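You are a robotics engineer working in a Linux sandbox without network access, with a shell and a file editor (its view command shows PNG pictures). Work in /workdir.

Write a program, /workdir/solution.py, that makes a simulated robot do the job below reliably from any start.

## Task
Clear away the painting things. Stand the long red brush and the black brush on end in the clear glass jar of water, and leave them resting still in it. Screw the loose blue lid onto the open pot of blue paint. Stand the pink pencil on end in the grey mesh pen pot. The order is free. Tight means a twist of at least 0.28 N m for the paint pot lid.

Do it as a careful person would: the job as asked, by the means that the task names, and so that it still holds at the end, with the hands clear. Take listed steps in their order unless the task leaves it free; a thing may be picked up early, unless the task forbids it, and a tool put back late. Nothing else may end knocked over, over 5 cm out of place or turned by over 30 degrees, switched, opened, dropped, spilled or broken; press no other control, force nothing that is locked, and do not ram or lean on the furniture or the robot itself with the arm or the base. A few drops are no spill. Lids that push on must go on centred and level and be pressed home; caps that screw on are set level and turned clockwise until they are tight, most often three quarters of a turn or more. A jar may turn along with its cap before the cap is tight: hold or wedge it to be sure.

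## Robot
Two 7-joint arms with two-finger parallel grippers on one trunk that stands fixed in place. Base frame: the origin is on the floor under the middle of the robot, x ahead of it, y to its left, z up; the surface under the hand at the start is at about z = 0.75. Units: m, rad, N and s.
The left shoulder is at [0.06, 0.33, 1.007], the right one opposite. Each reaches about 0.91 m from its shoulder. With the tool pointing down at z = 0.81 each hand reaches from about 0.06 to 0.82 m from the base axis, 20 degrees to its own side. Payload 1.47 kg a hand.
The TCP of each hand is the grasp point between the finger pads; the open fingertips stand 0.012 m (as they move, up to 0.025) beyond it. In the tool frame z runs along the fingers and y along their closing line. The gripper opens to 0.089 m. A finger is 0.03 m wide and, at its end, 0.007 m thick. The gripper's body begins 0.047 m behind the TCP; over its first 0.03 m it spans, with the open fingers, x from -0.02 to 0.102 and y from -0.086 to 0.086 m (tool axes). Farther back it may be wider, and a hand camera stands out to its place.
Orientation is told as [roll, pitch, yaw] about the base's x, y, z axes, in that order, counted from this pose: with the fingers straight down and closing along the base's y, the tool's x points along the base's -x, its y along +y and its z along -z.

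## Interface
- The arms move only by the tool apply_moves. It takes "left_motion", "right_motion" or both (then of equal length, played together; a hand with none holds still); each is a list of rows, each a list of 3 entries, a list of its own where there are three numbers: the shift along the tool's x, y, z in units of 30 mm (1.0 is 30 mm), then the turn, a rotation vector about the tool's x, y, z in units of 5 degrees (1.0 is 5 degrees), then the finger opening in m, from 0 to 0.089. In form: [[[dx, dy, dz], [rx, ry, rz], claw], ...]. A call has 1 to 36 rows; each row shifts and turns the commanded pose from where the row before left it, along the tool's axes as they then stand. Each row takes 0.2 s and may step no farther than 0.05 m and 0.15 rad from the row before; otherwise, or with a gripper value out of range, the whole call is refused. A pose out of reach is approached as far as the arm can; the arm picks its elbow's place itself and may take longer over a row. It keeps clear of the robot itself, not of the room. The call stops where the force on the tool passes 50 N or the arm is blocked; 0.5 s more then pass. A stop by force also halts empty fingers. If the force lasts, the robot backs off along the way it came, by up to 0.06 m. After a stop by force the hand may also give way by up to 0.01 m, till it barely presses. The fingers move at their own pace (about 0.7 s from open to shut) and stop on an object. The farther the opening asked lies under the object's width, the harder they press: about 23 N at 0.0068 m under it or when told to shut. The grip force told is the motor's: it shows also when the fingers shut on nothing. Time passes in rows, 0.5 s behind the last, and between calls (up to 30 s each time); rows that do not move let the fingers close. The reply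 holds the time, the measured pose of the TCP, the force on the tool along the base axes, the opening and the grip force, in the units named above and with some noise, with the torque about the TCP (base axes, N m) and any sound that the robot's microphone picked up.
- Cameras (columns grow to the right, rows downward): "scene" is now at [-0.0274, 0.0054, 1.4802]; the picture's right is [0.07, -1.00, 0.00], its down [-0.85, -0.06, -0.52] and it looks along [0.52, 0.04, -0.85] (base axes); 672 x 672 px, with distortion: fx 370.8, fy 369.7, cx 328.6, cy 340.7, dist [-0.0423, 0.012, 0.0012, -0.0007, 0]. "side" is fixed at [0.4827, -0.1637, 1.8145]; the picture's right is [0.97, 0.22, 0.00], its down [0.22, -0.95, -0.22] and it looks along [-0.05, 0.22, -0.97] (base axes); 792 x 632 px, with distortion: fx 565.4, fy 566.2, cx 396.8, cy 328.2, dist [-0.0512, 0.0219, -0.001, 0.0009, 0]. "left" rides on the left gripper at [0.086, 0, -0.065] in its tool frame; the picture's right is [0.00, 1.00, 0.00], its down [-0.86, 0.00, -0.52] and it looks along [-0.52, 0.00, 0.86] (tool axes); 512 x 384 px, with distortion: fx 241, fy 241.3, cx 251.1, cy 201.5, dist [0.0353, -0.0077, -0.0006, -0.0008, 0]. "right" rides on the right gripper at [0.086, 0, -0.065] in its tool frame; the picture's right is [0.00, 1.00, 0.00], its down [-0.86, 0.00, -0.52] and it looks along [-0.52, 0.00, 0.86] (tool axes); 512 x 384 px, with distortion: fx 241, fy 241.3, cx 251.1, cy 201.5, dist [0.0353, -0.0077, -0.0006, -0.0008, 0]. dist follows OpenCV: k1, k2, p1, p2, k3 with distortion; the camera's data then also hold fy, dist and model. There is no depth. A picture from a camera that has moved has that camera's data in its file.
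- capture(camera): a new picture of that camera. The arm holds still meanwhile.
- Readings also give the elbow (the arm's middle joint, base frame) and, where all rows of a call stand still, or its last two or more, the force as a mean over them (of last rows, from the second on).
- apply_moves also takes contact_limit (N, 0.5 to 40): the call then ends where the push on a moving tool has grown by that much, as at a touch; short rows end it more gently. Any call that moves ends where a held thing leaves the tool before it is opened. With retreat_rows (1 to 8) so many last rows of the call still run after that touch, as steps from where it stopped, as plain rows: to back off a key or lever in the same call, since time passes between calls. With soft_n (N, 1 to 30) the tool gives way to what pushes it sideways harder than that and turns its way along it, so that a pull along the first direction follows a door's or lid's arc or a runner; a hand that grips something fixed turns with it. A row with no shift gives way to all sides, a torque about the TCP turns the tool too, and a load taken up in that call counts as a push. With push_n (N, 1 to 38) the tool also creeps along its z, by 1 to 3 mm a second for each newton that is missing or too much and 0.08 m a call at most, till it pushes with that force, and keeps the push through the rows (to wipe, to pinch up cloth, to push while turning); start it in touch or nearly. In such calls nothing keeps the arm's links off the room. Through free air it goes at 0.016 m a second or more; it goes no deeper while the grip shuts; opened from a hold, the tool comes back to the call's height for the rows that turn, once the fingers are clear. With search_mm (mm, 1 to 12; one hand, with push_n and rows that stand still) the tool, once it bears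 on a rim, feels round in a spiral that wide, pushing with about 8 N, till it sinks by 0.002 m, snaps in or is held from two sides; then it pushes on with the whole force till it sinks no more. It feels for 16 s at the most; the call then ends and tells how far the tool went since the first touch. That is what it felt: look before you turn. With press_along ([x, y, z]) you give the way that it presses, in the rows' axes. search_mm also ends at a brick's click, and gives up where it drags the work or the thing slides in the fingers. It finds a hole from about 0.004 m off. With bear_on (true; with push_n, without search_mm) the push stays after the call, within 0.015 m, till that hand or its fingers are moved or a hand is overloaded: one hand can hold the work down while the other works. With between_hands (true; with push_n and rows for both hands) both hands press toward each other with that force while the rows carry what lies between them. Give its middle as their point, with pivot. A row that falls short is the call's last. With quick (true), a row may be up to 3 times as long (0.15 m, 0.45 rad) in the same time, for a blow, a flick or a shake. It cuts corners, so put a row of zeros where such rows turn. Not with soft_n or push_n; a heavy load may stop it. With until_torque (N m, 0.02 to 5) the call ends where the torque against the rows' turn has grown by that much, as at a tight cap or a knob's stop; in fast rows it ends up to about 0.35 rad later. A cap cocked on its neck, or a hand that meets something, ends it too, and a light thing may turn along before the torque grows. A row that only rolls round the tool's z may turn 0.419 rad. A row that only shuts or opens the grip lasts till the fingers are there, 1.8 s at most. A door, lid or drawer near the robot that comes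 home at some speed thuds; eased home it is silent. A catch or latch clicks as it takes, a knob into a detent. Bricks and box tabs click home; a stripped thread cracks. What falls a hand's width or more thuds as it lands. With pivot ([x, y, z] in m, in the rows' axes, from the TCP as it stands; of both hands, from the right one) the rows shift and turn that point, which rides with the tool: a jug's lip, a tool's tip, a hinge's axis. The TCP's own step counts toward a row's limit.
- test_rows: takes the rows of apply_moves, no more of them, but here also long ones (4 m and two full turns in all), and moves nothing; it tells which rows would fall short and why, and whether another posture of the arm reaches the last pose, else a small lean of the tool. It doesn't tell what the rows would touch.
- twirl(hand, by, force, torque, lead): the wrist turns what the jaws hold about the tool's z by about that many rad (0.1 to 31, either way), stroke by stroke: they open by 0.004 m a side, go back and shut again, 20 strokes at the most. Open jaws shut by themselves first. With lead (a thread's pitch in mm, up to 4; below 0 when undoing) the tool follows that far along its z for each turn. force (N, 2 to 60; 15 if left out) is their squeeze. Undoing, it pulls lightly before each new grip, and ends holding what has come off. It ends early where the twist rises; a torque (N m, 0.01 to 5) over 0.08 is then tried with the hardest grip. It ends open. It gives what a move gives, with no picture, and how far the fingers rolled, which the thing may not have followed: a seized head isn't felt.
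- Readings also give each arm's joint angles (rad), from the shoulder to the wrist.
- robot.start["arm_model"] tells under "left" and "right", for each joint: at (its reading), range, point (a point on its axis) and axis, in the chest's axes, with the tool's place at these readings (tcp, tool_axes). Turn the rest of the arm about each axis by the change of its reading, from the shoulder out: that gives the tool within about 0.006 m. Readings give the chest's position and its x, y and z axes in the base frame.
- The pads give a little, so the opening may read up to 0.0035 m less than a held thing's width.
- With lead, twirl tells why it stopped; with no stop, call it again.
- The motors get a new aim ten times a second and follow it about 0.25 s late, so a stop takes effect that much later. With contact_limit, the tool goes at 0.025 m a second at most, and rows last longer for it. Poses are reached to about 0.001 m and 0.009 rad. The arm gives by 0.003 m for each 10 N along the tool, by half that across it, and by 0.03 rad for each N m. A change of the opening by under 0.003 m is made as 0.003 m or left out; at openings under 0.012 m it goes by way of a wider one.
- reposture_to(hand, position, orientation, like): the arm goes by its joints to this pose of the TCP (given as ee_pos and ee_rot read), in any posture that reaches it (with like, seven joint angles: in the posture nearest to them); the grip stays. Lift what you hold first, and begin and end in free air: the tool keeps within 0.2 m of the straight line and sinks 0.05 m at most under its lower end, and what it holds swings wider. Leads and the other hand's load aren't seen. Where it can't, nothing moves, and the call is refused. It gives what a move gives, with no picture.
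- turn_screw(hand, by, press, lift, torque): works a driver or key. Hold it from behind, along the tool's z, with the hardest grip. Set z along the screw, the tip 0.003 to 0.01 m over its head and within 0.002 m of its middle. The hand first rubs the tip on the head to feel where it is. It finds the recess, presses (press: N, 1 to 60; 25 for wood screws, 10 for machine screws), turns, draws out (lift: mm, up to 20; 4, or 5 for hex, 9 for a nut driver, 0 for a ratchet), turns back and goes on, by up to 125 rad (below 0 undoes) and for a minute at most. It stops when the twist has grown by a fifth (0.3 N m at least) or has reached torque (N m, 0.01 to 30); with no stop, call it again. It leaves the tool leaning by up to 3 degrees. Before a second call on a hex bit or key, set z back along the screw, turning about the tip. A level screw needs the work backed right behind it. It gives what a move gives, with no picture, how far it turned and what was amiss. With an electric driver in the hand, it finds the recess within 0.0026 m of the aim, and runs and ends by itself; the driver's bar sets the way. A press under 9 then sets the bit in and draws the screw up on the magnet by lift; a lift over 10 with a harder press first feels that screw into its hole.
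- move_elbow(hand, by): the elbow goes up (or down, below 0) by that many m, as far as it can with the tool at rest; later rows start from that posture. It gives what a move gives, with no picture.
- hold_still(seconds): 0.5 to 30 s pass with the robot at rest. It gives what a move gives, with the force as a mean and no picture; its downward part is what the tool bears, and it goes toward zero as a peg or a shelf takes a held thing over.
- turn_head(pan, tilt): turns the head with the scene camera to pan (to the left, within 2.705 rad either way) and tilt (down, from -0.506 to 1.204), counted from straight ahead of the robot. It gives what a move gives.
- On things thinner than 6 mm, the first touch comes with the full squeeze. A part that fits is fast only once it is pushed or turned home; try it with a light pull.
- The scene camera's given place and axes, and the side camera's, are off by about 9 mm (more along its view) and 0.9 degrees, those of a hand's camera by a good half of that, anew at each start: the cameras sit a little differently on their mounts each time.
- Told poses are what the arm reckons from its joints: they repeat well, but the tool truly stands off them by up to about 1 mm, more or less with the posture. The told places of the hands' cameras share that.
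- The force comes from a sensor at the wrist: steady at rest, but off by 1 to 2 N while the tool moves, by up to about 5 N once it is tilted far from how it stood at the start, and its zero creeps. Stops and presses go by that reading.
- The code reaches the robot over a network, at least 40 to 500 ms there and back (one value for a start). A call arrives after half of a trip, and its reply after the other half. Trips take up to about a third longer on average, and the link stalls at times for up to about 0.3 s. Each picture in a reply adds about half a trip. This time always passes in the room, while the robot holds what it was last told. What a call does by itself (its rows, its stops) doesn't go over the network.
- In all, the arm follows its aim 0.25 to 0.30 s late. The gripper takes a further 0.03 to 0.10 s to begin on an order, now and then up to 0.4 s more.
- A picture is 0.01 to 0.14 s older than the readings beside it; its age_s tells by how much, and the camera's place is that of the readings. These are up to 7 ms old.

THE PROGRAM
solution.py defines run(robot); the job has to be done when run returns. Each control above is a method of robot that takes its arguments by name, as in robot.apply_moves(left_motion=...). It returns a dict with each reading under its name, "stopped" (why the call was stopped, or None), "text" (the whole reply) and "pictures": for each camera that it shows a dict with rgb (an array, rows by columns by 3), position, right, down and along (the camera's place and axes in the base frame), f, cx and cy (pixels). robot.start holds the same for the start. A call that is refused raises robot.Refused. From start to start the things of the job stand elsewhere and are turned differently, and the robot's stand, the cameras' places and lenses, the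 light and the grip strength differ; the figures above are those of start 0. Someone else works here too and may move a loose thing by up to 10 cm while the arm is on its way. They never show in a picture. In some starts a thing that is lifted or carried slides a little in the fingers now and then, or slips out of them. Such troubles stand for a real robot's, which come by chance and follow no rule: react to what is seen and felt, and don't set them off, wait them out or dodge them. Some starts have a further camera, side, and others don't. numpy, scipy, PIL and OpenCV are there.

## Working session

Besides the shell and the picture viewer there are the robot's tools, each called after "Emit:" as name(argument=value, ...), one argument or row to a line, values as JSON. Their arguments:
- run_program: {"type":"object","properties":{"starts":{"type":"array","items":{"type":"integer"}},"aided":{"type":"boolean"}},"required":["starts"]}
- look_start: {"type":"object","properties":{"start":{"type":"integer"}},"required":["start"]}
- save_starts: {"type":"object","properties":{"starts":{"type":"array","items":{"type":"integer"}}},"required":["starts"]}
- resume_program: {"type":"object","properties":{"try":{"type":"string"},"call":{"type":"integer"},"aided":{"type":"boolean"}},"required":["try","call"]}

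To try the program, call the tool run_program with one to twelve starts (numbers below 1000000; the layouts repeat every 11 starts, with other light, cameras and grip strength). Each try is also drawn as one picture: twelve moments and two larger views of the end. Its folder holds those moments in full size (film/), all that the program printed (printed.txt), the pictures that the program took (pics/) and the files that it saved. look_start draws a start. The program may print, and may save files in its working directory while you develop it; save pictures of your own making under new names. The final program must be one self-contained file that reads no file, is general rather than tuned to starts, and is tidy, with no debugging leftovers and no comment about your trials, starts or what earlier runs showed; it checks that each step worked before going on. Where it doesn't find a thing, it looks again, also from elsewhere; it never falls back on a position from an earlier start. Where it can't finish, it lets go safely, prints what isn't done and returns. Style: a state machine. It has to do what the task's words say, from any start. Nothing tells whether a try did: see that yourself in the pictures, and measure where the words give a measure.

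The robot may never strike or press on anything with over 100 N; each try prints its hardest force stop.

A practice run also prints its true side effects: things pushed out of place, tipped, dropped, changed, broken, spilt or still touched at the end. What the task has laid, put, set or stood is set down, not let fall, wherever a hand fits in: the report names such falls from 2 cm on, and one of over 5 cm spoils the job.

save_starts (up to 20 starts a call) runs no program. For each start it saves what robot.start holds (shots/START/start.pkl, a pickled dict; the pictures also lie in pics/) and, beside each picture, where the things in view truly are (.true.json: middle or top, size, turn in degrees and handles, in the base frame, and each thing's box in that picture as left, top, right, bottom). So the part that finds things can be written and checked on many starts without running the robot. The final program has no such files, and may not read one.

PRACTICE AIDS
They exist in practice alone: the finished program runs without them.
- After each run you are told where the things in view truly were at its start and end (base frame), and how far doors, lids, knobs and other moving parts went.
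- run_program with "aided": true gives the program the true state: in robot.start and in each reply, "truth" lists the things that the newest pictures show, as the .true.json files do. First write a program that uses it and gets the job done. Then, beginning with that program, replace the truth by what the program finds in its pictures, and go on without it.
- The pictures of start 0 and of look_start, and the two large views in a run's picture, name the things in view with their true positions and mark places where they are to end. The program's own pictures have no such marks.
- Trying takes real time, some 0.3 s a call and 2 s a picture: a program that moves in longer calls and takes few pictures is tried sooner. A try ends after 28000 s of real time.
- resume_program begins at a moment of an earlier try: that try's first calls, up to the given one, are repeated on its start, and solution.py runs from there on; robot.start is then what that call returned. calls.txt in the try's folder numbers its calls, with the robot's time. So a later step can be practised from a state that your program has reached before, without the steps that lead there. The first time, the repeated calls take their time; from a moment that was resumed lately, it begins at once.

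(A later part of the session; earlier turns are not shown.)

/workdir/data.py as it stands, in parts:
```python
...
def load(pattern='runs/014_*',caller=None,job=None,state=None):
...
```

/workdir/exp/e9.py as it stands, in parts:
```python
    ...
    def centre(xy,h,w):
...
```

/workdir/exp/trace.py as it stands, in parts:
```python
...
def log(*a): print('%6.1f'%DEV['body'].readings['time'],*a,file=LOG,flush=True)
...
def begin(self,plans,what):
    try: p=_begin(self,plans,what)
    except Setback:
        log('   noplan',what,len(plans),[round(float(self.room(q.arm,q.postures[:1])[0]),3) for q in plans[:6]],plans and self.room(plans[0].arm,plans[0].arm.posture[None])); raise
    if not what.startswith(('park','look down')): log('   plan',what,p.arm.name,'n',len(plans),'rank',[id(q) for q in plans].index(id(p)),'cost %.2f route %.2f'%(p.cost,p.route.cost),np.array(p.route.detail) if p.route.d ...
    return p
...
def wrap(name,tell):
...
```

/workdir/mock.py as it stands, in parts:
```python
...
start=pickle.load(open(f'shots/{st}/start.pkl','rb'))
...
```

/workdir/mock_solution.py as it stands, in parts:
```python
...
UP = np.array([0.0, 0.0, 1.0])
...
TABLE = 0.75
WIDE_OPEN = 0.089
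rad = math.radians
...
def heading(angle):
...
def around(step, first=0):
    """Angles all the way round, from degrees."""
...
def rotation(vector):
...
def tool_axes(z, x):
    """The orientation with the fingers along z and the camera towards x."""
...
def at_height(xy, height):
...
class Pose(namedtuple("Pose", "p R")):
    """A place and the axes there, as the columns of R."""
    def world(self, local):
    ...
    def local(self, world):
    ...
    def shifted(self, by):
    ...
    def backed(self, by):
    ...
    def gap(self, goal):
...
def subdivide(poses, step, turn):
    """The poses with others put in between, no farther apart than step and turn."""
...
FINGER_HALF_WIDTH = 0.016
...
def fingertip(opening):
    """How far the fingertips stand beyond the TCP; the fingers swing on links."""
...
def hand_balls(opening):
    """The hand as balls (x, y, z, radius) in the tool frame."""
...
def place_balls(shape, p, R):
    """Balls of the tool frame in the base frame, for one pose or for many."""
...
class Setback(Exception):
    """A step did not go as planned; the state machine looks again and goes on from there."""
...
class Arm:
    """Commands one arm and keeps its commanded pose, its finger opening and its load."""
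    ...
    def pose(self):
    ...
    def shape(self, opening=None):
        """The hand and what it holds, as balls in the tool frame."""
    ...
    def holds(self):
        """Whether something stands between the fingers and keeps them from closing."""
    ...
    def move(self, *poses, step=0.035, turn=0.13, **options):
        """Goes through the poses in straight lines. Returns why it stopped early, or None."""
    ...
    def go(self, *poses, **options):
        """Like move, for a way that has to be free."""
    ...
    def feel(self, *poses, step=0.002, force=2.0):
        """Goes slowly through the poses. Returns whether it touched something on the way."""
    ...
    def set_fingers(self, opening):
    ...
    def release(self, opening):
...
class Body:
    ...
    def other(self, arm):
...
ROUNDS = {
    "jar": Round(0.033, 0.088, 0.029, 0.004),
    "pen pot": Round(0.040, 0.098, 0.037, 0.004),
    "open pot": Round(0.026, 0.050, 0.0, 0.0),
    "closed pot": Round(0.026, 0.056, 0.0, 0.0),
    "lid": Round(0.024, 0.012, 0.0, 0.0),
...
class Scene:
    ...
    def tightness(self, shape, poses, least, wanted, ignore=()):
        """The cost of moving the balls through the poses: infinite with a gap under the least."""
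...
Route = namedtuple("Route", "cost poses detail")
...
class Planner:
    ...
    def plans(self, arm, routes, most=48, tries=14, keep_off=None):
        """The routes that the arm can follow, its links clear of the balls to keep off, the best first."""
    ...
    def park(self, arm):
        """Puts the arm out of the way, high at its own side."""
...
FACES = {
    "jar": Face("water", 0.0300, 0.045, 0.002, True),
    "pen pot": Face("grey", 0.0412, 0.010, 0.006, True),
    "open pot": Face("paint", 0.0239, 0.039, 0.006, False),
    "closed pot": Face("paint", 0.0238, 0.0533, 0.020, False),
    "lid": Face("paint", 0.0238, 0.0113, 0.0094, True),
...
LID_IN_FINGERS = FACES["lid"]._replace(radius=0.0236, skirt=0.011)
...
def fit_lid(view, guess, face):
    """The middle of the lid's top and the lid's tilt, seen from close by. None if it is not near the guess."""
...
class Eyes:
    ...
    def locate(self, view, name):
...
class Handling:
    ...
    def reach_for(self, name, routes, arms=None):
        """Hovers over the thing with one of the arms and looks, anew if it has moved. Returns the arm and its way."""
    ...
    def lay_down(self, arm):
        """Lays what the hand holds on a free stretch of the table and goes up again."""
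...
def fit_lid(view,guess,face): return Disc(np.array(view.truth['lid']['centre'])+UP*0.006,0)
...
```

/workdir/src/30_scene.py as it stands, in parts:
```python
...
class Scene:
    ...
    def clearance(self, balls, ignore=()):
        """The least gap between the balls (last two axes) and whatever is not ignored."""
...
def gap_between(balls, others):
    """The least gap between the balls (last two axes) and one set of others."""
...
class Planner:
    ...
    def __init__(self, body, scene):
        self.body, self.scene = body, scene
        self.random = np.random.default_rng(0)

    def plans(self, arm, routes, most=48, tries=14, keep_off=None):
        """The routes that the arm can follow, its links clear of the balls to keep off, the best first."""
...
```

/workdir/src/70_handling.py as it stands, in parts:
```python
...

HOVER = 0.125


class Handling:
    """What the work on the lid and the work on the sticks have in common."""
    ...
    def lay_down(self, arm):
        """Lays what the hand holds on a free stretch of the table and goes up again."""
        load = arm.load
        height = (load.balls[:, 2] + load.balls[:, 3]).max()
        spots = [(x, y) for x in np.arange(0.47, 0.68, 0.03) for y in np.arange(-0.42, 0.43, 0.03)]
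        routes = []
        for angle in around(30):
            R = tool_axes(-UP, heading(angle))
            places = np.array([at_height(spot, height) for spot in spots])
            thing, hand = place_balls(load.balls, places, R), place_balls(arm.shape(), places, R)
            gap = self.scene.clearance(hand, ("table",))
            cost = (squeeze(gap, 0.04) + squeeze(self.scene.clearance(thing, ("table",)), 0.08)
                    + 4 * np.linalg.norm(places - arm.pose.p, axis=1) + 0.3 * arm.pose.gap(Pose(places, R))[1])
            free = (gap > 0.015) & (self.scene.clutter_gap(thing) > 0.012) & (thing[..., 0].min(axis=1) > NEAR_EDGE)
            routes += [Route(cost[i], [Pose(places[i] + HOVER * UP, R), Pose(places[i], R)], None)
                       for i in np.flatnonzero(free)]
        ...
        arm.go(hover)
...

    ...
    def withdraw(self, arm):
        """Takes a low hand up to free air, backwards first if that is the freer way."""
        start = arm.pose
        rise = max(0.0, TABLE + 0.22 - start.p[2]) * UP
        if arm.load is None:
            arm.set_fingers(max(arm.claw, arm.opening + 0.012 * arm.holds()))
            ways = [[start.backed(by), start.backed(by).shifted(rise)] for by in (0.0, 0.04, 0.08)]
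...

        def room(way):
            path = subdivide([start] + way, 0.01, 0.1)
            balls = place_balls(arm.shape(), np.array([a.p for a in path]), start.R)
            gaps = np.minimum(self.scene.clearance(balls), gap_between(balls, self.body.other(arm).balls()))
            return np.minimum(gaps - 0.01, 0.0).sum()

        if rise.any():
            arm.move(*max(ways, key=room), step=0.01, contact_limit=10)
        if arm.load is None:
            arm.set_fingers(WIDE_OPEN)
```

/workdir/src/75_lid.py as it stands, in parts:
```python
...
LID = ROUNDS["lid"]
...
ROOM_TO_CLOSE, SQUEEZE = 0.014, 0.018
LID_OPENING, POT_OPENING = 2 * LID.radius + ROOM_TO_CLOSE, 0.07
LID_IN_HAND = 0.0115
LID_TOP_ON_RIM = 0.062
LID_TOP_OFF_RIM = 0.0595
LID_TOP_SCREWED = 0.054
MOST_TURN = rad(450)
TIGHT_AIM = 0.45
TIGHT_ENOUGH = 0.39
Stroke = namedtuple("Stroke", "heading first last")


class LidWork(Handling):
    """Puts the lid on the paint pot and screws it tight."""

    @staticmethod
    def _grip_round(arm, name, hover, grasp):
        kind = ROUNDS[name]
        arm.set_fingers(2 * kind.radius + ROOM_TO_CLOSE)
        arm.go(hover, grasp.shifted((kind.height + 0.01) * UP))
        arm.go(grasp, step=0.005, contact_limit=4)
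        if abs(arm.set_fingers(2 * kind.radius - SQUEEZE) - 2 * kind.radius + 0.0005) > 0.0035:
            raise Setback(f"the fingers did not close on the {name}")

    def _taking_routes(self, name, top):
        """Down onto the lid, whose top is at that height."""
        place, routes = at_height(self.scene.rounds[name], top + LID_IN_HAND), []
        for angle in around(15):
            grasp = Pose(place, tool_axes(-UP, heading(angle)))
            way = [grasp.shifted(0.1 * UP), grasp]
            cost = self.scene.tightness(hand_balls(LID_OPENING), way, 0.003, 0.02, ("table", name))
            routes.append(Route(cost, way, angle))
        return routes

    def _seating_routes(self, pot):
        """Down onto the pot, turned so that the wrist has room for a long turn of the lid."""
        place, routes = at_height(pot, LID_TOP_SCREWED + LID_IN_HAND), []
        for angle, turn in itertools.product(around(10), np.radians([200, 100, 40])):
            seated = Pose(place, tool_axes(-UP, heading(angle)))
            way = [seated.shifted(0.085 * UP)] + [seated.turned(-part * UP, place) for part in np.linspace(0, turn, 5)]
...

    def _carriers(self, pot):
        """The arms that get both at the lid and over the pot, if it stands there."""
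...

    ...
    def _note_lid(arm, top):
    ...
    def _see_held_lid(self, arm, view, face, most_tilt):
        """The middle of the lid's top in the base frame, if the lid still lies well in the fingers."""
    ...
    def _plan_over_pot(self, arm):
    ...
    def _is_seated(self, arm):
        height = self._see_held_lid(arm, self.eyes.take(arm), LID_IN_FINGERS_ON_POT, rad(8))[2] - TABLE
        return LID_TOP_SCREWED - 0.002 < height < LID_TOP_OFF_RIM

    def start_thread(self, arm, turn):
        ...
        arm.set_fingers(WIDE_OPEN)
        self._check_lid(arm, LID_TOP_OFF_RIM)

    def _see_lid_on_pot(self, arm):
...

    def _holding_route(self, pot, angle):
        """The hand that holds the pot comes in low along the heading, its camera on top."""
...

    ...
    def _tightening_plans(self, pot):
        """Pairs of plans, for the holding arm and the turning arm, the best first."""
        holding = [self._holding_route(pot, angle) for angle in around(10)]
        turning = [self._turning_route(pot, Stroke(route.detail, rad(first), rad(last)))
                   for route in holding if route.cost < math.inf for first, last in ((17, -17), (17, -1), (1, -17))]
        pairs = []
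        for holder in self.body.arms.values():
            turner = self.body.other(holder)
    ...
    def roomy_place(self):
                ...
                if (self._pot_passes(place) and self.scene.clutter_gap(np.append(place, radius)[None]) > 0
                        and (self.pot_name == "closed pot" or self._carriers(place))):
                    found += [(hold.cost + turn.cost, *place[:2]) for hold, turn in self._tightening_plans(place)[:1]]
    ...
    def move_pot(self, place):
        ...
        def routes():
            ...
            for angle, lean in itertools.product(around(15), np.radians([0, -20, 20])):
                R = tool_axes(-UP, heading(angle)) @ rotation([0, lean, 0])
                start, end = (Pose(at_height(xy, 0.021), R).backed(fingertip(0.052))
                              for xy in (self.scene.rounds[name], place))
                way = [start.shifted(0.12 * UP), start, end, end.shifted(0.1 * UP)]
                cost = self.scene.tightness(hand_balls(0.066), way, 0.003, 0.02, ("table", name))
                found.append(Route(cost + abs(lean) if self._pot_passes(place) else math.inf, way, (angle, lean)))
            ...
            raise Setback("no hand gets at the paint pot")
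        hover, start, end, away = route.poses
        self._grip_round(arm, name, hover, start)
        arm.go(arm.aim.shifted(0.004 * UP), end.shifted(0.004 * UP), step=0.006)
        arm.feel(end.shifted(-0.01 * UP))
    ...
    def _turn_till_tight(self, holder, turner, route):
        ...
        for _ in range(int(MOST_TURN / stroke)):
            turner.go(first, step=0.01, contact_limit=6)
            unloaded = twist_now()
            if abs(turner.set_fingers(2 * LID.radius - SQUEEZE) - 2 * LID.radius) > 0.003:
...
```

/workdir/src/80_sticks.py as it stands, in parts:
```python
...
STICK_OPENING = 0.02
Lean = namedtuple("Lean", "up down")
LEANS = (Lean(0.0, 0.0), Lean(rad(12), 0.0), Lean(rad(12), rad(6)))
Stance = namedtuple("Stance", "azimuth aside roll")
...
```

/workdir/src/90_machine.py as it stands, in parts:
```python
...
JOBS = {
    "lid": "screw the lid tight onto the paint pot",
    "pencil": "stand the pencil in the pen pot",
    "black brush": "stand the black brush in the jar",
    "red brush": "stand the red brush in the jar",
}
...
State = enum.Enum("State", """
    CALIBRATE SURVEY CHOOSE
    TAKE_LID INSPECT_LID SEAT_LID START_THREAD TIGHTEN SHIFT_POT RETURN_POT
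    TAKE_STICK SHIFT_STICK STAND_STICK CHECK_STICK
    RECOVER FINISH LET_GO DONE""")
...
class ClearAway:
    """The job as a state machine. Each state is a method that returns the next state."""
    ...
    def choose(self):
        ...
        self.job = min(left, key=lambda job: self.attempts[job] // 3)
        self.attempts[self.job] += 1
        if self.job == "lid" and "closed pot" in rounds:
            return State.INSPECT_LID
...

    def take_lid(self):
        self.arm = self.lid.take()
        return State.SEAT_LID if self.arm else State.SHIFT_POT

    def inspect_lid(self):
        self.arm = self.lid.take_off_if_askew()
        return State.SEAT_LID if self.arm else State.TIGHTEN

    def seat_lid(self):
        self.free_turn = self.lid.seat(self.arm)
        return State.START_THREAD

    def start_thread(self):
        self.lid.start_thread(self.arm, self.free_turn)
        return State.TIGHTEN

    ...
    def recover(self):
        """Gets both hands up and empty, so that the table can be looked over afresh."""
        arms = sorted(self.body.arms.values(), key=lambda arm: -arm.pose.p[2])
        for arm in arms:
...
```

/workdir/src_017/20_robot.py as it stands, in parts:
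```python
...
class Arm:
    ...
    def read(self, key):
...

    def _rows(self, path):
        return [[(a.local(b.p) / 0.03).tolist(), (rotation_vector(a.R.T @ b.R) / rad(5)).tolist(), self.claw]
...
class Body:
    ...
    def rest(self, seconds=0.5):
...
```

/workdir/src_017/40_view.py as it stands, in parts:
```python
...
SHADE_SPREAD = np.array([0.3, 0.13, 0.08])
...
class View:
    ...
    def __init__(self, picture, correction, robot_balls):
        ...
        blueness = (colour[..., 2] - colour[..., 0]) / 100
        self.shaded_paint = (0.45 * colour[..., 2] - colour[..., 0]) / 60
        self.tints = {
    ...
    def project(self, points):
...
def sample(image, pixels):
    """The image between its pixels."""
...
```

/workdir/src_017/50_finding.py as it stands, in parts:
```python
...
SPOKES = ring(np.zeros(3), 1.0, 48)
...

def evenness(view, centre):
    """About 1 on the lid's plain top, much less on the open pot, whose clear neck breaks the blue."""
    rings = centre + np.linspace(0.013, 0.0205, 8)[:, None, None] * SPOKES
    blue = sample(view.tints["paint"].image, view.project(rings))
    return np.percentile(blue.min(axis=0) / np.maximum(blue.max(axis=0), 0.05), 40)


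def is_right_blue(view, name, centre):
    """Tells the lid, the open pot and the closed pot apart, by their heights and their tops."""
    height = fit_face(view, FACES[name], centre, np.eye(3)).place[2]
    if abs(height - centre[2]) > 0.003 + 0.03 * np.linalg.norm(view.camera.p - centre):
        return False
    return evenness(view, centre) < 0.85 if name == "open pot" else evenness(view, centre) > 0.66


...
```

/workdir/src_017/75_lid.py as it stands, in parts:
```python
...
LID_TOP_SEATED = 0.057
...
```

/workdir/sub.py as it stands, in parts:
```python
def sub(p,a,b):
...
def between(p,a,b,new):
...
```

View /workdir/runs/018_start35/film.png

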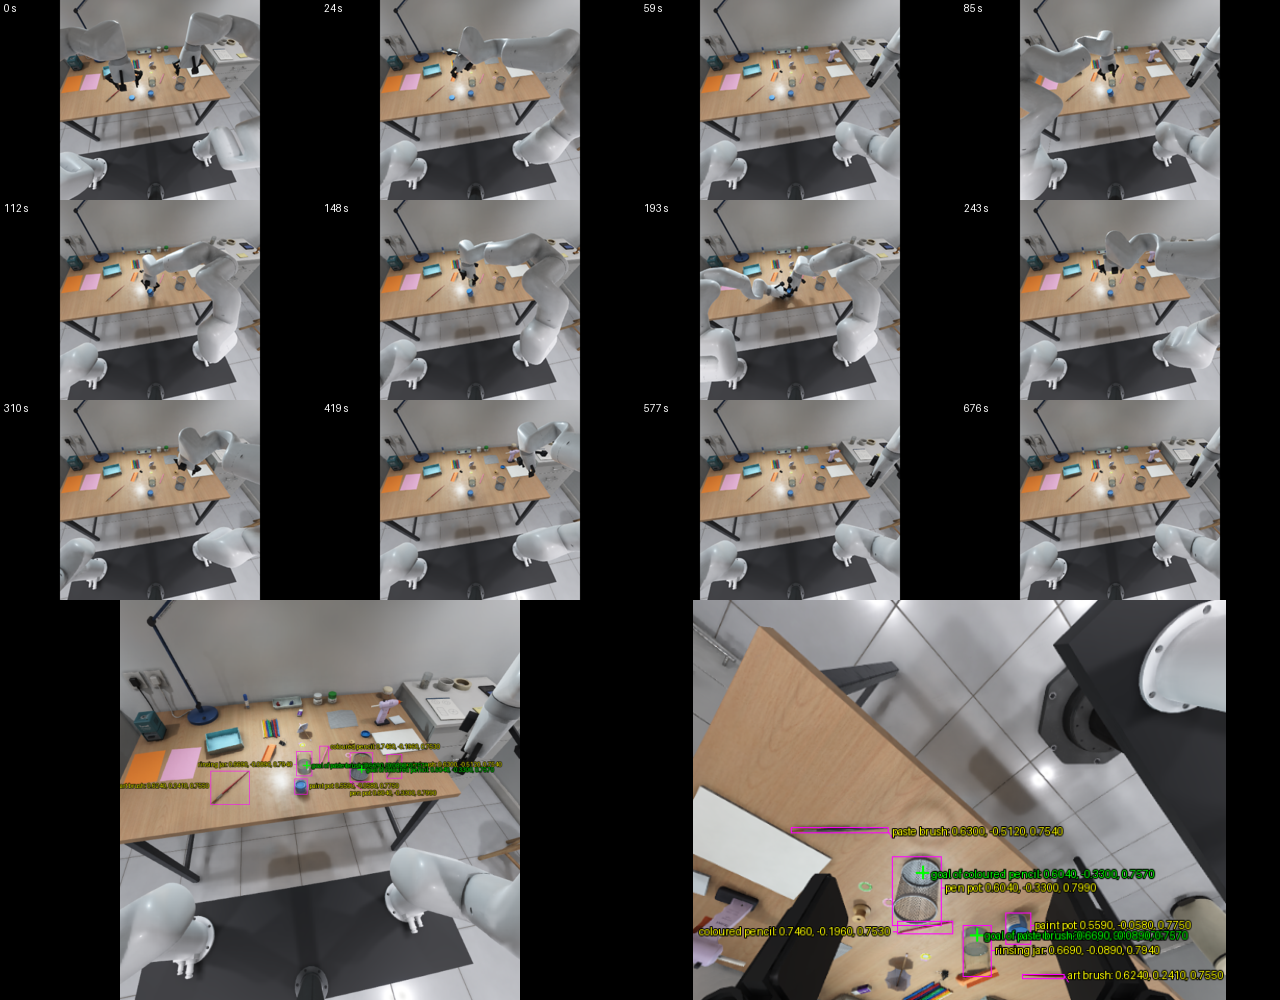

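```bash
cd /workdir; cat sub.py; cat > /tmp/e1.py <<'E'
import sys; sys.path.insert(0,'/workdir')
from sub import *
sub('40_view.py','''        self.shaded_paint = (0.45''','''        self.saturation = 100 * blueness / (colour[..., 2] + colour[..., 0] + 16)
        self.shaded_paint = (0.45''')
between('50_finding.py','def evenness(view, centre):','def is_right_blue','''def evenness(view, centre):
    """About 1 on the lid, either side up, and much less on the open pot, whose clear neck breaks the blue."""
    blue = sample(view.saturation, view.project(centre + np.linspace(0.013, 0.0205, 8)[:, None, None] * SPOKES))
    return np.percentile(blue.min(axis=0) / np.maximum(blue.max(axis=0), 0.05), 40)


def is_hollow(view, centre):
    """Whether the lid lies open side up: then its rim is lighter than the wall inside, most of the way round."""
    rings = view.project(centre + np.linspace(0.0225, 0.016, 10)[:, None, None] * SPOKES)
    light = sample(view.shades[..., 0], rings) * SHADE_SPREAD[0]
    return np.median(light[:2].mean(axis=0) - light[3:].min(axis=0)) > 0.25


''')
sub('50_finding.py','evenness(view, centre) < 0.85 if name == "open pot" else evenness(view, centre) > 0.66','evenness(view, centre) < 0.8 if name == "open pot" else evenness(view, centre) > 0.64')

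between('75_lid.py','    @staticmethod\n    def _grip_round','    def _seating_routes','''    @staticmethod
    def _grip_round(arm, name, way, room=ROOM_TO_CLOSE):
        """Comes in through the poses, the last stretch slowly, and closes on the lid or the pot."""
        width = 2 * ROUNDS[name].radius
        arm.set_fingers(width + room)
        arm.go(*way[:-1])
        if arm.move(way[-1], step=0.005, contact_limit=4):
            if arm.pose.gap(way[-1])[0] > 0.006:
                raise Setback(f"the fingers do not get round the {name}")
            arm.go(arm.aim.backed(0.003))
        if abs(arm.set_fingers(width - SQUEEZE) - width) > 0.004:
            raise Setback(f"the fingers did not close on the {name}")

    def _taking_routes(self, name, top, room=ROOM_TO_CLOSE):
        """Down onto the lid, whose top is at that height. The hand leans only for a longer reach."""
        routes, hand = [], hand_balls(2 * LID.radius + room)
        for angle, lean in itertools.product(around(15), LID_LEANS):
            raised, grasp = (grasp_from_above(self.scene.rounds[name], top - 0.0111, angle, by, 0.047) for by in lean)
            way = [raised.shifted(0.1 * UP), grasp.shifted(0.03 * UP), grasp]
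            cost = self.scene.tightness(hand, way, 0.003, 0.02, ("table", name))
            routes.append(Route(cost + 4 * abs(lean.up) + 20 * abs(lean.down), way, (angle, *lean)))
        return routes

''')
between('75_lid.py','    def _carriers','    @staticmethod\n    def _note_lid','''    def seaters(self, pot):
        """The arms that can set the lid onto the pot, if it stands there."""
        routes = self._seating_routes(pot)
        return [arm for arm in self.body.arms.values() if self.planner.plans(arm, routes)]

    def take(self, preferred):
        """Picks the lid up, with a preferred arm if one gets at it. Returns the arm and whether the lid is upturned."""
        for arms in (preferred, None):
            arm, route = self.reach_for("lid", lambda: self._taking_routes("lid", LID.height), arms)
            if arm:
                break
        else:
            raise Setback("no hand gets at the lid")
        top = at_height(self.scene.rounds["lid"], LID.height)
        upturned = is_hollow(self.eyes.take(arm), top)
        self._grip_round(arm, "lid", route.poses)
        self._note_lid(arm, arm.pose.local(top))
        del self.scene.rounds["lid"]
        arm.go(*route.poses[1::-1])
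        return arm, upturned

    def turn_over(self, giver):
        """Hands the upturned lid to the other hand, which takes it from the opposite side. Returns that arm."""
        taker, top = self.body.other(giver), giver.load.place + (0, 0, LID.height)
        self.planner.park(taker)
        routes = []
        for x, y, height, roll in itertools.product((0.5, 0.58), (-0.1, 0.0, 0.1), (0.17, 0.24, 0.31), around(90)):
            R = tool_axes((0, -giver.side, 0), UP) @ rotation([0, 0, roll])
            give = Pose(at_height((x, y), height) - R @ top, R)
            ways = [[take.backed(0.1), take.backed(0.03), take] for take in (
                Pose(give.world(top), tool_axes(-R[:, 2], x_axis)).backed(LID_IN_HAND) for x_axis in (R[:, 1], -R[:, 1]))]
            takes = [Route(self.scene.tightness(hand_balls(WIDE_OPEN), way, 0.02, 0.06), way, None) for way in ways]
            cost = self.scene.tightness(giver.shape(), [give, give.backed(0.1)], 0.02, 0.06) + 6 * height + abs(y)
            routes.append(Route(cost + min(take.cost for take in takes), [give, give.backed(0.1)], takes))
        giving = self.planner.begin(self.planner.plans(giver, routes), "hold the lid out").route
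        taking = self.planner.begin(self.planner.plans(taker, giving.detail, tries=40), "take the lid over").route
        if not giver.holds():
            raise Setback("the lid has slipped out of the fingers")
        self._grip_round(taker, "lid", taking.poses)
        self._note_lid(taker, np.array([0.0, 0.0, LID_IN_HAND]))
        giver.release(LID_OPENING)
        giver.go(giving.poses[1])
        giver.set_fingers(WIDE_OPEN)
        self.planner.park(giver)
        return taker

    def take_off_if_askew(self):
        """Looks how the lid lies on the pot and takes it off unless it sits right. Returns whether it did."""
        room = 2 * ROOM_TO_CLOSE
        arm, route = self.reach_for("closed pot", lambda: self._taking_routes("closed pot", LID_TOP_SCREWED, room))
        if arm is None or self._see_lid_sit(arm, LID_TOP_SEATED):
            return False
        self._grip_round(arm, "lid", route.poses, room)
        self._note_lid(arm, arm.pose.local(at_height(self.scene.rounds["closed pot"], LID_TOP_ON_RIM)))
        self.scene.rounds["open pot"] = self.scene.rounds.pop("closed pot")
        arm.go(arm.aim.shifted(0.02 * UP), step=0.005)
        if self._pot_hangs_on(arm):
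            arm.feel(route.poses[-1].shifted(-0.01 * UP))
            self.scene.rounds["closed pot"] = self.scene.rounds.pop("open pot")
            arm.release(LID_OPENING)
            arm.go(route.poses[0])
            return False
        arm.go(route.poses[0])
        self.lay_down(arm)
        return True

''')
E
grep -n "def \|^class " src/55_stickfinding.py; python3 - <<'E'
import pickle
d=pickle.load(open('/workdir/runs/018_start39/v020.pkl','rb')); print(d['caller'],d['truth'].get('pot'))
E
grep -n -A8 'gripped closed pot' runs/018_start39/log.txt | head -30
```

```text
def sub(p,a,b):
    p='/workdir/src/'+p; s=open(p).read(); assert s.count(a)==1,(p,s.count(a),a); open(p,'w').write(s.replace(a,b))
def between(p,a,b,new):
    p='/workdir/src/'+p; s=open(p).read(); i=s.index(a); j=s.index(b,i) if b else len(s); open(p,'w').write(s[:i]+new+s[j:])
8:def pattern(name, parts):
20:def brush_parts(handle):
32:def is_red(shades):
36:def stick_match(view, name, feet, directions, flipped=False):
59:def stick_sighting(name, scores, feet, directions):
64:def handle_spots(view, name):
75:def find_lying(view, name, near=None, least=0.45):
77:    def lying(rows):
82:    def match(rows):
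100:def standing_match(views, name, feet, directions):
106:def find_standing(views, name, xy, least=0.25):
111:    def standing(rows):
118:    def match(rows):
129:def find_held(view, name, tool, guess, flipped, least=0.17):
131:    def held(rows):
135:    def match(rows):
reach_for {'name': 'paint pot', 'centre': [0.529, -0.036, 0.775], 'size': [0.052, 0.052, 0.05], 'yaw': -10.0, 'tilt': 0, 'foot_top_z': [0.75, 0.8]}
47: 108.5        gripped closed pot 0.05 lean 0 [-0.3 -0.7  3.1]
48- 116.3    view 21 right move_pot call 80
49- 116.3        refresh closed pot True closed pot [1.6 0. ]
50- 116.3 CHOOSE lid call 80 cpu 13
51- 116.3 INSPECT_LID lid call 80 cpu 13
52- 117.8    plan reach the closed pot right n 24 rank 0 cost 0.32 route 0.00 5.235987755982989
53- 117.8    view 22 right reach_for call 83
54- 117.8        refresh closed pot True closed pot [ 0.2 -0.1]
55- 117.8    view 23 right _see_lid_on_pot call 84
--
70: 195.2        gripped closed pot 0.0503 lean 0 [-0.4 -0.6  2.2]
71- 203.4    view 28 right move_pot call 153
72- 203.4        refresh closed pot True closed pot [0.8 0.1]
73- 203.4 CHOOSE lid call 153 cpu 16
74- 203.4 SURVEY lid call 153 cpu 16
75- 208.9    view 29 left look_down call 156
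76- 210.8    view 30 left look_down call 158
77- 215.6    view 31 right look_down call 161
78- 217.9    view 32 right look_down call 163
```

```bash
cd /workdir; cat >> /tmp/e1.py <<'E'
sub('75_lid.py','''        self._grip_round(arm, "lid", route.poses, room)
''','''        unloaded = arm.weight()
        self._grip_round(arm, "lid", route.poses, room)
''')
between('75_lid.py','        self.scene.rounds["open pot"] = self.scene.rounds.pop("closed pot")\n        arm.go(arm.aim','    @staticmethod\n    def _note_lid','''        arm.go(arm.aim.shifted(0.012 * UP), step=0.004)
        if arm.weight() - unloaded > POT_WEIGHT / 2:
            # The pot comes along, so the lid has found its thread after all.
            arm.feel(route.poses[-1].shifted(-0.01 * UP))
            arm.release(LID_OPENING)
            arm.go(route.poses[0])
            arm.set_fingers(WIDE_OPEN)
            return False
        self.scene.rounds["open pot"] = self.scene.rounds.pop("closed pot")
        arm.go(route.poses[0])
        self.lay_down(arm)
        return True

''')
between('75_lid.py','        self._check_lid(arm, LID_TOP_OFF_RIM)\n','    def _holding_route','''        self._check_lid(arm, LID_TOP_SEATED)

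    def _see_lid_sit(self, arm, highest):
        """Whether the lid is seen level, the right way up and no higher on the pot than it should be."""
        view, top = self.eyes.take(arm), at_height(self.scene.rounds["closed pot"], LID_TOP_SCREWED)
        disc = fit_lid(view, top, FACES["closed pot"])
        if disc is None or disc.tilt > rad(3) or is_hollow(view, disc.centre):
            return False
        self.scene.rounds["closed pot"] = disc.centre[:2]
        return LID_TOP_SCREWED - 0.004 < disc.centre[2] - TABLE < highest

    def _check_lid(self, arm, highest):
        if not self._see_lid_sit(arm, highest):
            raise Setback("the lid does not sit right on the pot")

''')
sub('75_lid.py','LID_TOP_OFF_RIM = 0.0595','LID_TOP_SEATED = 0.0595')
sub('75_lid.py','< height < LID_TOP_OFF_RIM','< height < LID_TOP_SEATED')
sub('75_lid.py','self._carriers(place)','self.seaters(place)')
sub('75_lid.py','''MOST_TURN =''','''POT_WEIGHT = 1.0
LID_LEANS = [Lean(rad(up), rad(down)) for up, down in ((0, 0), (-12, 0), (12, 0), (-12, -12), (12, 12))]
MOST_TURN =''')
sub('75_lid.py','''Stroke = namedtuple("Stroke", "heading first last")
''','''Stroke = namedtuple("Stroke", "heading first last")


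def grasp_from_above(xy, height, angle, lean, width):
    """The pose with the fingertips down at that height, when they have closed to the width."""
    R = tool_axes(-UP, heading(angle)) @ rotation([0, lean, 0])
    return Pose(at_height(xy, height + FINGER_HALF_WIDTH * abs(math.sin(lean))), R).backed(fingertip(width))
''')
between('75_lid.py','                R = tool_axes(-UP, heading(angle)) @ rotation([0, lean, 0])\n                start, end','                cost = self.scene.tightness(hand_balls(0.066)','''                start, end = (grasp_from_above(xy, 0.019, angle, lean, 0.052) for xy in (self.scene.rounds[name], place))
                way = [start.shifted(0.12 * UP), start.shifted(0.06 * UP), start, end, end.shifted(0.1 * UP)]
''')
sub('75_lid.py','''        hover, start, end, away = route.poses
        self._grip_round(arm, name, hover, start)
''','''        end, away = route.poses[3:]
        self._grip_round(arm, name, route.poses[:3])
''')
sub('75_lid.py','''            turner.go(first, step=0.01, contact_limit=6)
''','''            if not holder.holds():
                raise Setback("the paint pot has slipped out of the fingers")
            turner.go(first, step=0.01, contact_limit=6)
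''')
sub('80_sticks.py','Lean = namedtuple("Lean", "up down")\n','')
sub('70_handling.py','HOVER = 0.125\n','HOVER = 0.125\n# How far a hand leans where it hovers over a thing and where it grasps it.\nLean = namedtuple("Lean", "up down")\n')
sub('20_robot.py','''    def _rows(self, path):''','''    def weight(self):
        """The downward force on the tool, at rest."""
        self.go(*[self.aim] * 5)
        return -self.read("contact_force")[2]

    def _rows(self, path):''')
# lay_down: within reach of both arms
sub('70_handling.py','''                    + 4 * np.linalg.norm(places - arm.pose.p, axis=1) + 0.3 * arm.pose.gap(Pose(places, R))[1])
''','''                    + 4 * np.linalg.norm(places - arm.pose.p, axis=1) + 0.3 * arm.pose.gap(Pose(places, R))[1]
                    + 8 * np.maximum(0.0, np.linalg.norm((places - far_shoulder)[:, :2], axis=1) - 0.68))
''')
sub('70_handling.py','''        """Lays what the hand holds on a free stretch of the table and goes up again."""
        load = arm.load
''','''        """Lays what the hand holds on a free stretch of the table, if it can be in reach of both arms."""
        load, far_shoulder = arm.load, self.body.other(arm).kinematics.shoulder
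''')
between('70_handling.py','        def room(way):','        if arm.load is None:\n            arm.set_fingers(WIDE_OPEN)','''        def room(way):
            path = subdivide([start] + way, 0.01, 0.1)
            balls = place_balls(arm.shape(), np.array([a.p for a in path]), start.R)
            gaps = np.minimum(self.scene.clearance(balls), gap_between(balls, self.body.other(arm).balls()))
            return np.minimum(gaps - 0.01, 0.0).sum() + 10 * min(gaps[-1] - 0.03, 0.0)

        way = max(ways, key=room)
        if start.gap(way[-1])[0] > 0.001:
            arm.move(*way, step=0.01, contact_limit=10)
''')
sub('70_handling.py','Takes a low hand up to free air, backwards first','Takes a hand up to free air, backwards first')
# machine
sub('90_machine.py','TAKE_LID INSPECT_LID SEAT_LID','TAKE_LID TURN_LID_OVER INSPECT_LID SEAT_LID')
between('90_machine.py','    def take_lid(self):','    def seat_lid','''    def take_lid(self):
        seaters = self.lid.seaters(self.scene.rounds["open pot"])
        if not seaters:
            return State.SHIFT_POT
        self.arm, upturned = self.lid.take(seaters)
        return State.TURN_LID_OVER if upturned else State.SEAT_LID

    def turn_lid_over(self):
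        self.arm = self.lid.turn_over(self.arm)
        return State.SEAT_LID

    def inspect_lid(self):
        return State.SURVEY if self.lid.take_off_if_askew() else State.TIGHTEN

''')
sub('90_machine.py','key=lambda arm: -arm.pose.p[2])','key=lambda arm: (arm.load is not None, -arm.pose.p[2]))')
sub('90_machine.py','''        self.attempts[self.job] += 1
''','''        self.planner.variety = 0.3 * min(self.attempts[self.job], 3)
        self.attempts[self.job] += 1
''')
sub('30_scene.py','''        self.random = np.random.default_rng(0)
''','''        self.random = np.random.default_rng(0)
        self.variety = 0.0
''')
sub('30_scene.py','''the best first."""
        routes = sorted((route for route in routes if route.cost < math.inf), key=lambda route: route.cost)
''','''the best first.

        With some variety, a step that has failed is not done in just the same way again."""
        routes = sorted((route._replace(cost=route.cost + self.variety * self.random.random())
                         for route in routes if route.cost < math.inf), key=lambda route: route.cost)
''')
E
python3 /tmp/e1.py && awk 'length>120 {print FILENAME": "$0}' src/*.py; cat runs/01[78]_start*/log.txt | grep -A1 '_see_lid_on_pot' | grep fit_lid | awk '{print $6}' | sort -n | tr '\n' ' '; cat mock.py | head -120
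```

```text
src/75_lid.py:                 Pose(give.world(top), tool_axes(-R[:, 2], x_axis)).backed(LID_IN_HAND) for x_axis in (R[:, 1], -R[:, 1]))]
src/75_lid.py:                 start, end = (grasp_from_above(xy, 0.019, angle, lean, 0.052) for xy in (self.scene.rounds[name], place))
 0.1 0.2 0.2 0.2 0.2 0.3 0.5 0.6 0.6 0.6 0.8 1.1 1.4 3.5 5.0 5.9 11.6 """Kinematic mock: python3 mock.py seed ; uses OUT=mock_solution.py ./build.sh trace stub"""
import sys,os,pickle,json,math,copy,time,numpy as np
seed=int(sys.argv[1]); st=seed%11
os.makedirs(f'mock/{seed}',exist_ok=True); src=open('mock_solution.py').read().replace("pickle.dump(d,open('v%03d.pkl'%v.n,'wb')); ","")
start=pickle.load(open(f'shots/{st}/start.pkl','rb'))
os.chdir(f'mock/{seed}'); G={}; exec(compile(src,'/workdir/mock_solution.py','exec'),G); globals().update({k:v for k,v in G.items() if not k.startswith('__')})
BOX={'red brush':(-.08,.15,0.05,.3),'jar':(-.07,.2,-.33,0),'black brush':(-.1,.15,-.63,-.25),'pot':(-.08,.2,-.25,.03),'pencil':(.12,.23,-.36,-.15),'pen pot':(-.085,.1,-.55,-.25)}
GAP=float(os.environ.get('GAP',.03)); SPREAD=float(os.environ.get('SPREAD',0))
INV={v:k for k,v in NAMES.items()}
class Mock:
    class Refused(Exception): pass
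    def __init__(s):
        s.start=start; s.t=0; b=Body(s); s.k={n:a.kinematics for n,a in b.arms.items()}; s.q={n:a.posture for n,a in b.arms.items()}
        s.pose={n:a.pose for n,a in b.arms.items()}; s.w={n:.089 for n in HANDS}; s.held={}; s.ang=0; s.tw=0; s.th={}
        r=np.random.default_rng(seed); lid=np.array([r.choice([.45,.5,.55]),r.choice([.1,.15,.2])]); DEV['lid0']=lid; s.edge=lid[0]-.125; s.out=[]
        s.th={'lid':at_height(lid,.006)[None]}
        f=lambda n,a:(np.linspace(a[0],a[-1],12)[:,:2],{'jar':.033,'pen pot':.04,'pot':.026,'lid':.024}.get(n,.004))
        for n in r.permutation(list(BOX)):
            for _ in range(5000):
                xy=lid+[r.uniform(*BOX[n][:2]),r.uniform(*BOX[n][2:])]+heading(r.uniform(0,7))[:2]*r.uniform(0,SPREAD)
                if n in STICKS: d=heading(r.uniform(0,7))*STICKS[n].length/2; c=at_height(xy,STICKS[n].radius); new=np.array([c+d,c-d])
                else: new=at_height(xy,{'jar':.044,'pen pot':.049,'pot':.025}[n])[None]
                a,ra=f(n,new)
                if a[:,0].min()-ra>s.edge and a[:,0].max()+ra<lid[0]+.3 and all(np.linalg.norm(a[:,None]-f(o,v)[0],axis=-1).min()>ra+f(o,v)[1]+GAP for o,v in s.th.items()): break
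            s.th[str(n)]=new
    def rep(s,stopped=None):
        r={'stopped':stopped,'text':'','time':s.t}
        for n in HANDS:
            r.update({n+'_ee_pos':s.pose[n].p,n+'_ee_rot':Rotation.from_matrix(s.pose[n].R@TOOL_DOWN).as_euler('xyz'),n+'_opening':s.w[n],n+'_joint angles':s.q[n],n+'_contact_force':np.zeros(3),
              n+'_ft_torque':np.array([0,0,s.tw*(1 if s.held.get(n,[0])[0]=='lid' else -1)*(len(s.held)==2)])})
        return r
    def step(s,P,r): return Pose(P.world(np.array(r[0])*.03),P.R@rotation(np.array(r[1])*rad(5)))
    def ik(s,n,P,q):
        q,ok=s.k[n].solve(P.p[None],P.R[None],q[None],10); return q[0],ok[0]
    def test_rows(s,**kw):
        n=list(kw)[0][:-7]; P,q=s.pose[n],s.q[n]
        for r in kw[n+'_motion']:
            P=s.step(P,r); q,ok=s.ik(n,P,q)
            if not ok: return {'text':'would fall short'}
        return {'text':'ok'}
    def put(s,n,P):
        if n in s.held and s.held[n][0]=='lid':
            s.ang-=math.degrees(rotation_vector(P.R@s.pose[n].R.T)[2])*s.onpot(); s.tw=.05+.022*max(0,s.ang-250)
        s.pose[n]=P
        if n in s.held and s.held[n][0]=='pot' and len(s.held)==1:
            new=P.world(s.held[n][1])
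            if s.onpot(): s.th['lid']=s.th['lid']+new-s.th['pot']
            s.th['pot']=new
        if n in s.held and s.held[n][0]!='pot':
            s.th[s.held[n][0]]=P.world(s.held[n][1])
            if s.held[n][0]=='lid' and s.ang>20: s.th['lid']=s.th['pot']+[0,0,.026-min(s.ang,250)/250*.003]
    def onpot(s): return np.linalg.norm(s.th['lid']-s.th['pot'])<.028
    def apply_moves(s,contact_limit=None,**kw):
        key=[k for k in kw if k.endswith('_motion')][0]; n=key[:-7]; assert 1<=len(kw[key])<=36
        for r in kw[key]:
            assert np.linalg.norm(r[0])*.03<=.05 and np.linalg.norm(r[1])*rad(5)<=.1501,r
            s.t+=.2; P=s.step(s.pose[n],r); q,ok=s.ik(n,P,s.q[n])
            if not ok: log('   MOCK short'); return s.rep()
            s.q[n]=q; h=s.held.get(n,[None])[0]; down=P.p[2]<s.pose[n].p[2]-1e-5; s.put(n,P)
            gap=(place_balls(hand_balls(round(s.w[n],3)),*P)@[0,0,1,-1]).min()-TABLE
            if h in STICKS: gap=min(gap,s.th[h][:,2].min()-TABLE-.004)
            if h=='pot': gap=min(gap,s.th[h][0,2]-.775)
            if h=='lid': gap=min(gap,s.th[h][0,2]-(.801 if np.linalg.norm((s.th[h]-s.th['pot'])[0,:2])<.003 else .756))
            if contact_limit and down and gap<-1e-4: s.put(n,P.shifted(-gap*UP)); return s.rep('as much as was asked')
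            if r[2]>s.w[n]+1e-4:
                s.w[n]=r[2]
                if h in STICKS:
                    f,t=s.th[h]
                    if t[2]-f[2]>.05:
                        v=STICKS[h].vessel; c=s.th[v][0]; u=unit((t-f)*[1,1,0]); k=ROUNDS[v]; assert np.linalg.norm((f-c)[:2])<k.bore
                        f=at_height(c,.006)-u*(k.bore-.004); s.th[h]=np.array([f,f+unit(at_height(c,k.height)+u*(k.bore-.004)-f)*STICKS[h].length])
                s.held.pop(n,None)
            elif r[2]<s.w[n] and not h:
                tip=P.world([0,0,.018]); w=r[2]
                for m,v in s.th.items():
                    wd={'lid':.0476,'pot':.0504}.get(m) or (m in STICKS and 2*STICKS[m].radius)
                    d=segment_distance(tip,*v) if m in STICKS else np.linalg.norm(v[0]-tip)
                    if wd and wd>r[2] and d<.018 and n not in s.held: s.held[n]=(m,P.local(v)); w=wd
                s.w[n]=w
        s.t+=.7; return s.rep()
    def reposture_to(s,hand,position,orientation,like):
        P=Pose(np.array(position),Rotation.from_euler('xyz',orientation).as_matrix()@TOOL_DOWN); s.t+=1+np.abs(s.q[hand]-like).max(); s.sweep(hand,like); s.q[hand]=np.array(like); s.put(hand,P); return s.rep()
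    def sweep(s,n,like):
        if n in s.held:
            _,_,p,R=s.k[n].forward(np.linspace(s.q[n],like,40)); m=p+R@s.held[n][1].mean(0)
            s.out+=list(np.column_stack([m[:,0]-s.edge,m[:,1],m[:,2]-TABLE])[::max(1,int(2/np.abs(s.q[n]-like).max()))])
    def hold_still(s,seconds): s.t+=seconds; return s.rep()
    def capture(s,camera):
        P=s.pose[camera]; C=P.R@CAMERA_AXES; pic=dict(start['pictures'][camera],position=P.world(CAMERA_PLACE),right=C[:,0],down=C[:,1],along=C[:,2]); T=[]
        for n,v in s.th.items():
            d=v[0]-v[-1]; T.append(dict(ends=v,name=INV[n],centre=v.mean(0).round(4),yaw=math.degrees(math.atan2(d[1],d[0])),tilt=math.degrees(math.atan2(abs(d[2]),np.hypot(*d[:2])))))
        return {'pictures':{camera:pic},'truth':T,'text':''}
t0=time.time(); M=Mock(); L0={n:v[:,:2].round(2).tolist() for n,v in M.th.items()}; G['run'](M); log(L0); o=np.array(M.out or [[1,0,0]])
print('seed',seed,'cpu %.0f'%(time.time()-t0),'over edge %d/%d min %.2f y %.2f z %.2f'%((o[:,0]<0.02).sum(),len(o),o[:,0].min(),np.abs(o[:,1]).max(),o[:,2].max()))
```

```bash
cd /workdir; cat > /tmp/e2.py <<'E'
import sys; sys.path.insert(0,'/workdir')
from sub import *
between('75_lid.py','    def turn_over(self, giver):','        giving = self.planner.begin','''    def _handover_route(self, giver, place, roll):
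        """The giver holds the lid out sideways. The detail is the routes on which the other hand can take it."""
        R = tool_axes((0, -giver.side, 0), UP) @ rotation([0, 0, roll])
        give = Pose(place - R @ (giver.load.place + (0, 0, LID.height)), R)
        takes = []
        for side in (-1, 1):
            take = Pose(place, tool_axes(-R[:, 2], side * R[:, 1])).backed(LID_IN_HAND)
            way = [take.backed(0.1), take.backed(0.03), take]
            takes.append(Route(self.scene.tightness(hand_balls(WIDE_OPEN), way, 0.02, 0.06), way, None))
        way = [give, give.backed(0.1)]
        cost = self.scene.tightness(giver.shape(), way, 0.02, 0.06) + min(take.cost for take in takes)
        return Route(cost + 6 * (place[2] - TABLE) + abs(place[1]), way, takes)

    def turn_over(self, giver):
        """Hands the upturned lid to the other hand, which takes it from the opposite side. Returns that arm."""
        taker = self.body.other(giver)
        self.planner.park(taker)
        routes = [self._handover_route(giver, at_height((x, y), height), roll) for x, y, height, roll
                  in itertools.product((0.5, 0.58), (-0.1, 0.0, 0.1), (0.17, 0.24, 0.31), around(90))]
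''')
sub('75_lid.py','''                start, end = (grasp_from_above(xy, 0.019, angle, lean, 0.052) for xy in (self.scene.rounds[name], place))
''','''                start = grasp_from_above(self.scene.rounds[name], 0.019, angle, lean, 0.052)
                end = grasp_from_above(place, 0.019, angle, lean, 0.052)
''')
E
python3 /tmp/e2.py; awk 'length>120 {print FILENAME": "$0}' src/*.py
sed -i "s/np.array(p.route.detail) if p.route.detail is not None else '')/np.array(p.route.detail) if p.route.detail is not None and 'lid out' not in what else p.route.poses[0].p)/" exp/trace.py
cat > exp/inject.py <<'E'
# ---- dev: own fault injection; the fault is chosen by the layout
FAULTS=['flip','off3','off6','off12','seated','lean','flip','off3','off6','off12','drop3']
for j in ('pencil','black brush','red brush'): JOBS.pop(j)
MOST_ATTEMPTS=5
ONCE=set()
def once(x):
    if x in ONCE: return False
    ONCE.add(x); return True
def fault(): return FAULTS[DEV['pick']%len(FAULTS)]
_seat=LidWork.seat
def seat(self,arm):
    f=fault()
    if f=='flip' and once('seat'):
        self.turn_over(arm); raise Setback('injected flip')
    if f=='seated' and once('seat'):
        _seat(self,arm); arm.release(LID_OPENING); ONCE.add('pretend'); raise Setback('injected seated')
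    if f[:3] in('dro','off') and once('seat'):
        route=self._plan_over_pot(arm); view=self.eyes.take(arm); top=self._see_held_lid(arm,view,LID_IN_FINGERS,rad(9)); self.eyes.locate(view,'open pot')
        off,h=(int(f[4:])*1e-3,0.12) if f[:3]=='dro' else (int(f[3:])*1e-3,0.075)
        arm.go(Pose(arm.pose.p+at_height(self.scene.rounds['open pot'],h)+off*heading(1.0)-top,route.poses[0].R))
        arm.release(LID_OPENING); raise Setback('injected '+f)
    return _seat(self,arm)
LidWork.seat=seat
_sl=LidWork._see_lid_sit
def sl(self,*a): return False if 'pretend' in ONCE and once('pretended') else _sl(self,*a)
LidWork._see_lid_sit=sl
_lt=LidWork.take
def lt(self,arms):
    global LID_LEANS
    keep=LID_LEANS
    if fault()=='lean' and once('take'): LID_LEANS=keep[3:]
    try: return _lt(self,arms)
    finally: LID_LEANS=keep
LidWork.take=lt
_gr=LidWork._grip_round
def gr(arm,name,way,*a): _gr(arm,name,way,*a); log('       gripped',name,arm.opening,'lean %.0f'%np.degrees(np.arccos(-way[-1].R[2,2])),arm.read('contact_force'))
LidWork._grip_round=staticmethod(gr)
_we=Arm.weight
def we(self): r=_we(self); log('       weight',r); return r
Arm.weight=we
wrap('is_hollow',lambda r,*a: str(r))
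_sv=ClearAway.survey
def sv(self):
    r=_sv(self)
    if 'pick' not in DEV:
        pots=[(.642,.085),(.555,-.061),(.435,-.009),(.68,.031),(.462,.041),(.529,-.029),(.375,.041),(.392,.093),(.483,.069),(.639,.13),(.689,.089)]
        DEV['pick']=int(np.linalg.norm(np.array(pots)-self.scene.rounds['open pot'],axis=1).argmin()); print('fault',fault()); log('fault',fault())
    return r
ClearAway.survey=sv
E
cat mockall.sh; cat exp/stub.py | head -50; ./build.sh trace inject
```

```text
#!/bin/bash
# mockall.sh seeds... : random layouts
export OMP_NUM_THREADS=1
OUT=mock_solution.py ./build.sh trace stub >/dev/null
echo "$@" | tr ' ' '\n' | xargs -P2 -I{} sh -c 'o=$(timeout 500 python3 mock.py {} 2>&1 | grep -v "^done\|is tight" | sort | uniq -c | tail -6); n=$(grep -c SHIFT_S mock/{}/log.txt); m=$(grep -c SHIFT_P mock/{}/log.txt); p=$(grep "noplan\|MOCK" mock/{}/log.txt | head -1| cut -c1-110); echo "{}: $(echo "$o" | tr -s " " | tr "\n" ";") shifts $n/$m $p"'
# ---- dev: perception by truth, for mock.py
class View:
    def __init__(s,picture,correction,robot_balls):
        s.robot_balls=robot_balls; s.camera=Pose(np.array(picture['position']),np.column_stack([picture['right'],picture['down'],picture['along']]))
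    def sees(s,points):
        points=np.reshape(points,(-1,3)); local=s.camera.local(points)
        out=np.any(np.abs(local[:,:2])>local[:,2:]*(1.02,0.76),axis=1)|(ball_depth(s.camera.p,unit(points-s.camera.p),s.robot_balls)<np.linalg.norm(local,axis=1))
        return 1-out.mean()
def true_round(view,name):
    T=view.truth; on=np.hypot(*(np.array(T['lid']['centre'])-T['pot']['centre'])[:2])<0.005 and T['lid']['centre'][2]<0.8035
    t=T.get({'open pot':'pot','closed pot':'pot'}.get(name,name))
    if (name=='lid' and t['centre'][2]>0.77) or (name=='open pot' and on) or (name=='closed pot' and not on): return None
    if view.sees(ring(at_height(t['centre'],FACES[name].height),FACES[name].radius,12))<0.55: return None
    return Sighting(1,np.array(t['centre'][:2]))
def true_stick(view,name): return Stick(*view.truth[name]['ends'])
def find_round(view,name,near=None,least=0): return true_round(view,name)
def find_lying(view,name,near=None,least=0):
    s=true_stick(view,name)
    if s.middle[2]<0.76 and view.sees(np.linspace(*s,12))>0.6: return Sighting(1,s)
def find_standing(views,name,xy,least=0):
    s=true_stick(views[0],name); s=s if s.stands else s.reversed()
    if s.stands and s.middle[2]<0.87 and sum(v.sees(np.linspace(*s,12)) for v in views)>0.6: return Sighting(1,s)
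def standing_match(*a): return 1
def stick_match(*a): return [0]
def find_held(view,name,pose,guess,flipped):
    s=true_stick(view,name)
    if view.sees(np.linspace(*s,12))>0.35: return Sighting(1,Stick(*(pose.local(s.reversed() if flipped else s)*(1,0,1))))
def fit_lid(view,guess,face): return Disc(np.array(view.truth['lid']['centre'])+UP*0.006,0)
def fit_mount(views,xy): return np.zeros(6)
class Clutter:
    def __init__(s,views,scene): pass
    def distance(s,p):
        p=p[...,:2]-DEV['lid0']
        return np.maximum(0,np.minimum(np.minimum(0.30-p[...,0],0.33-p[...,1]),p[...,1]+0.72))
def td(self,depth,force=1.5): return np.array([.01,0,0]) if self.feel(self.aim.shifted(-depth*UP)) else None
Arm.touch_down=td
2232 solution.py
```

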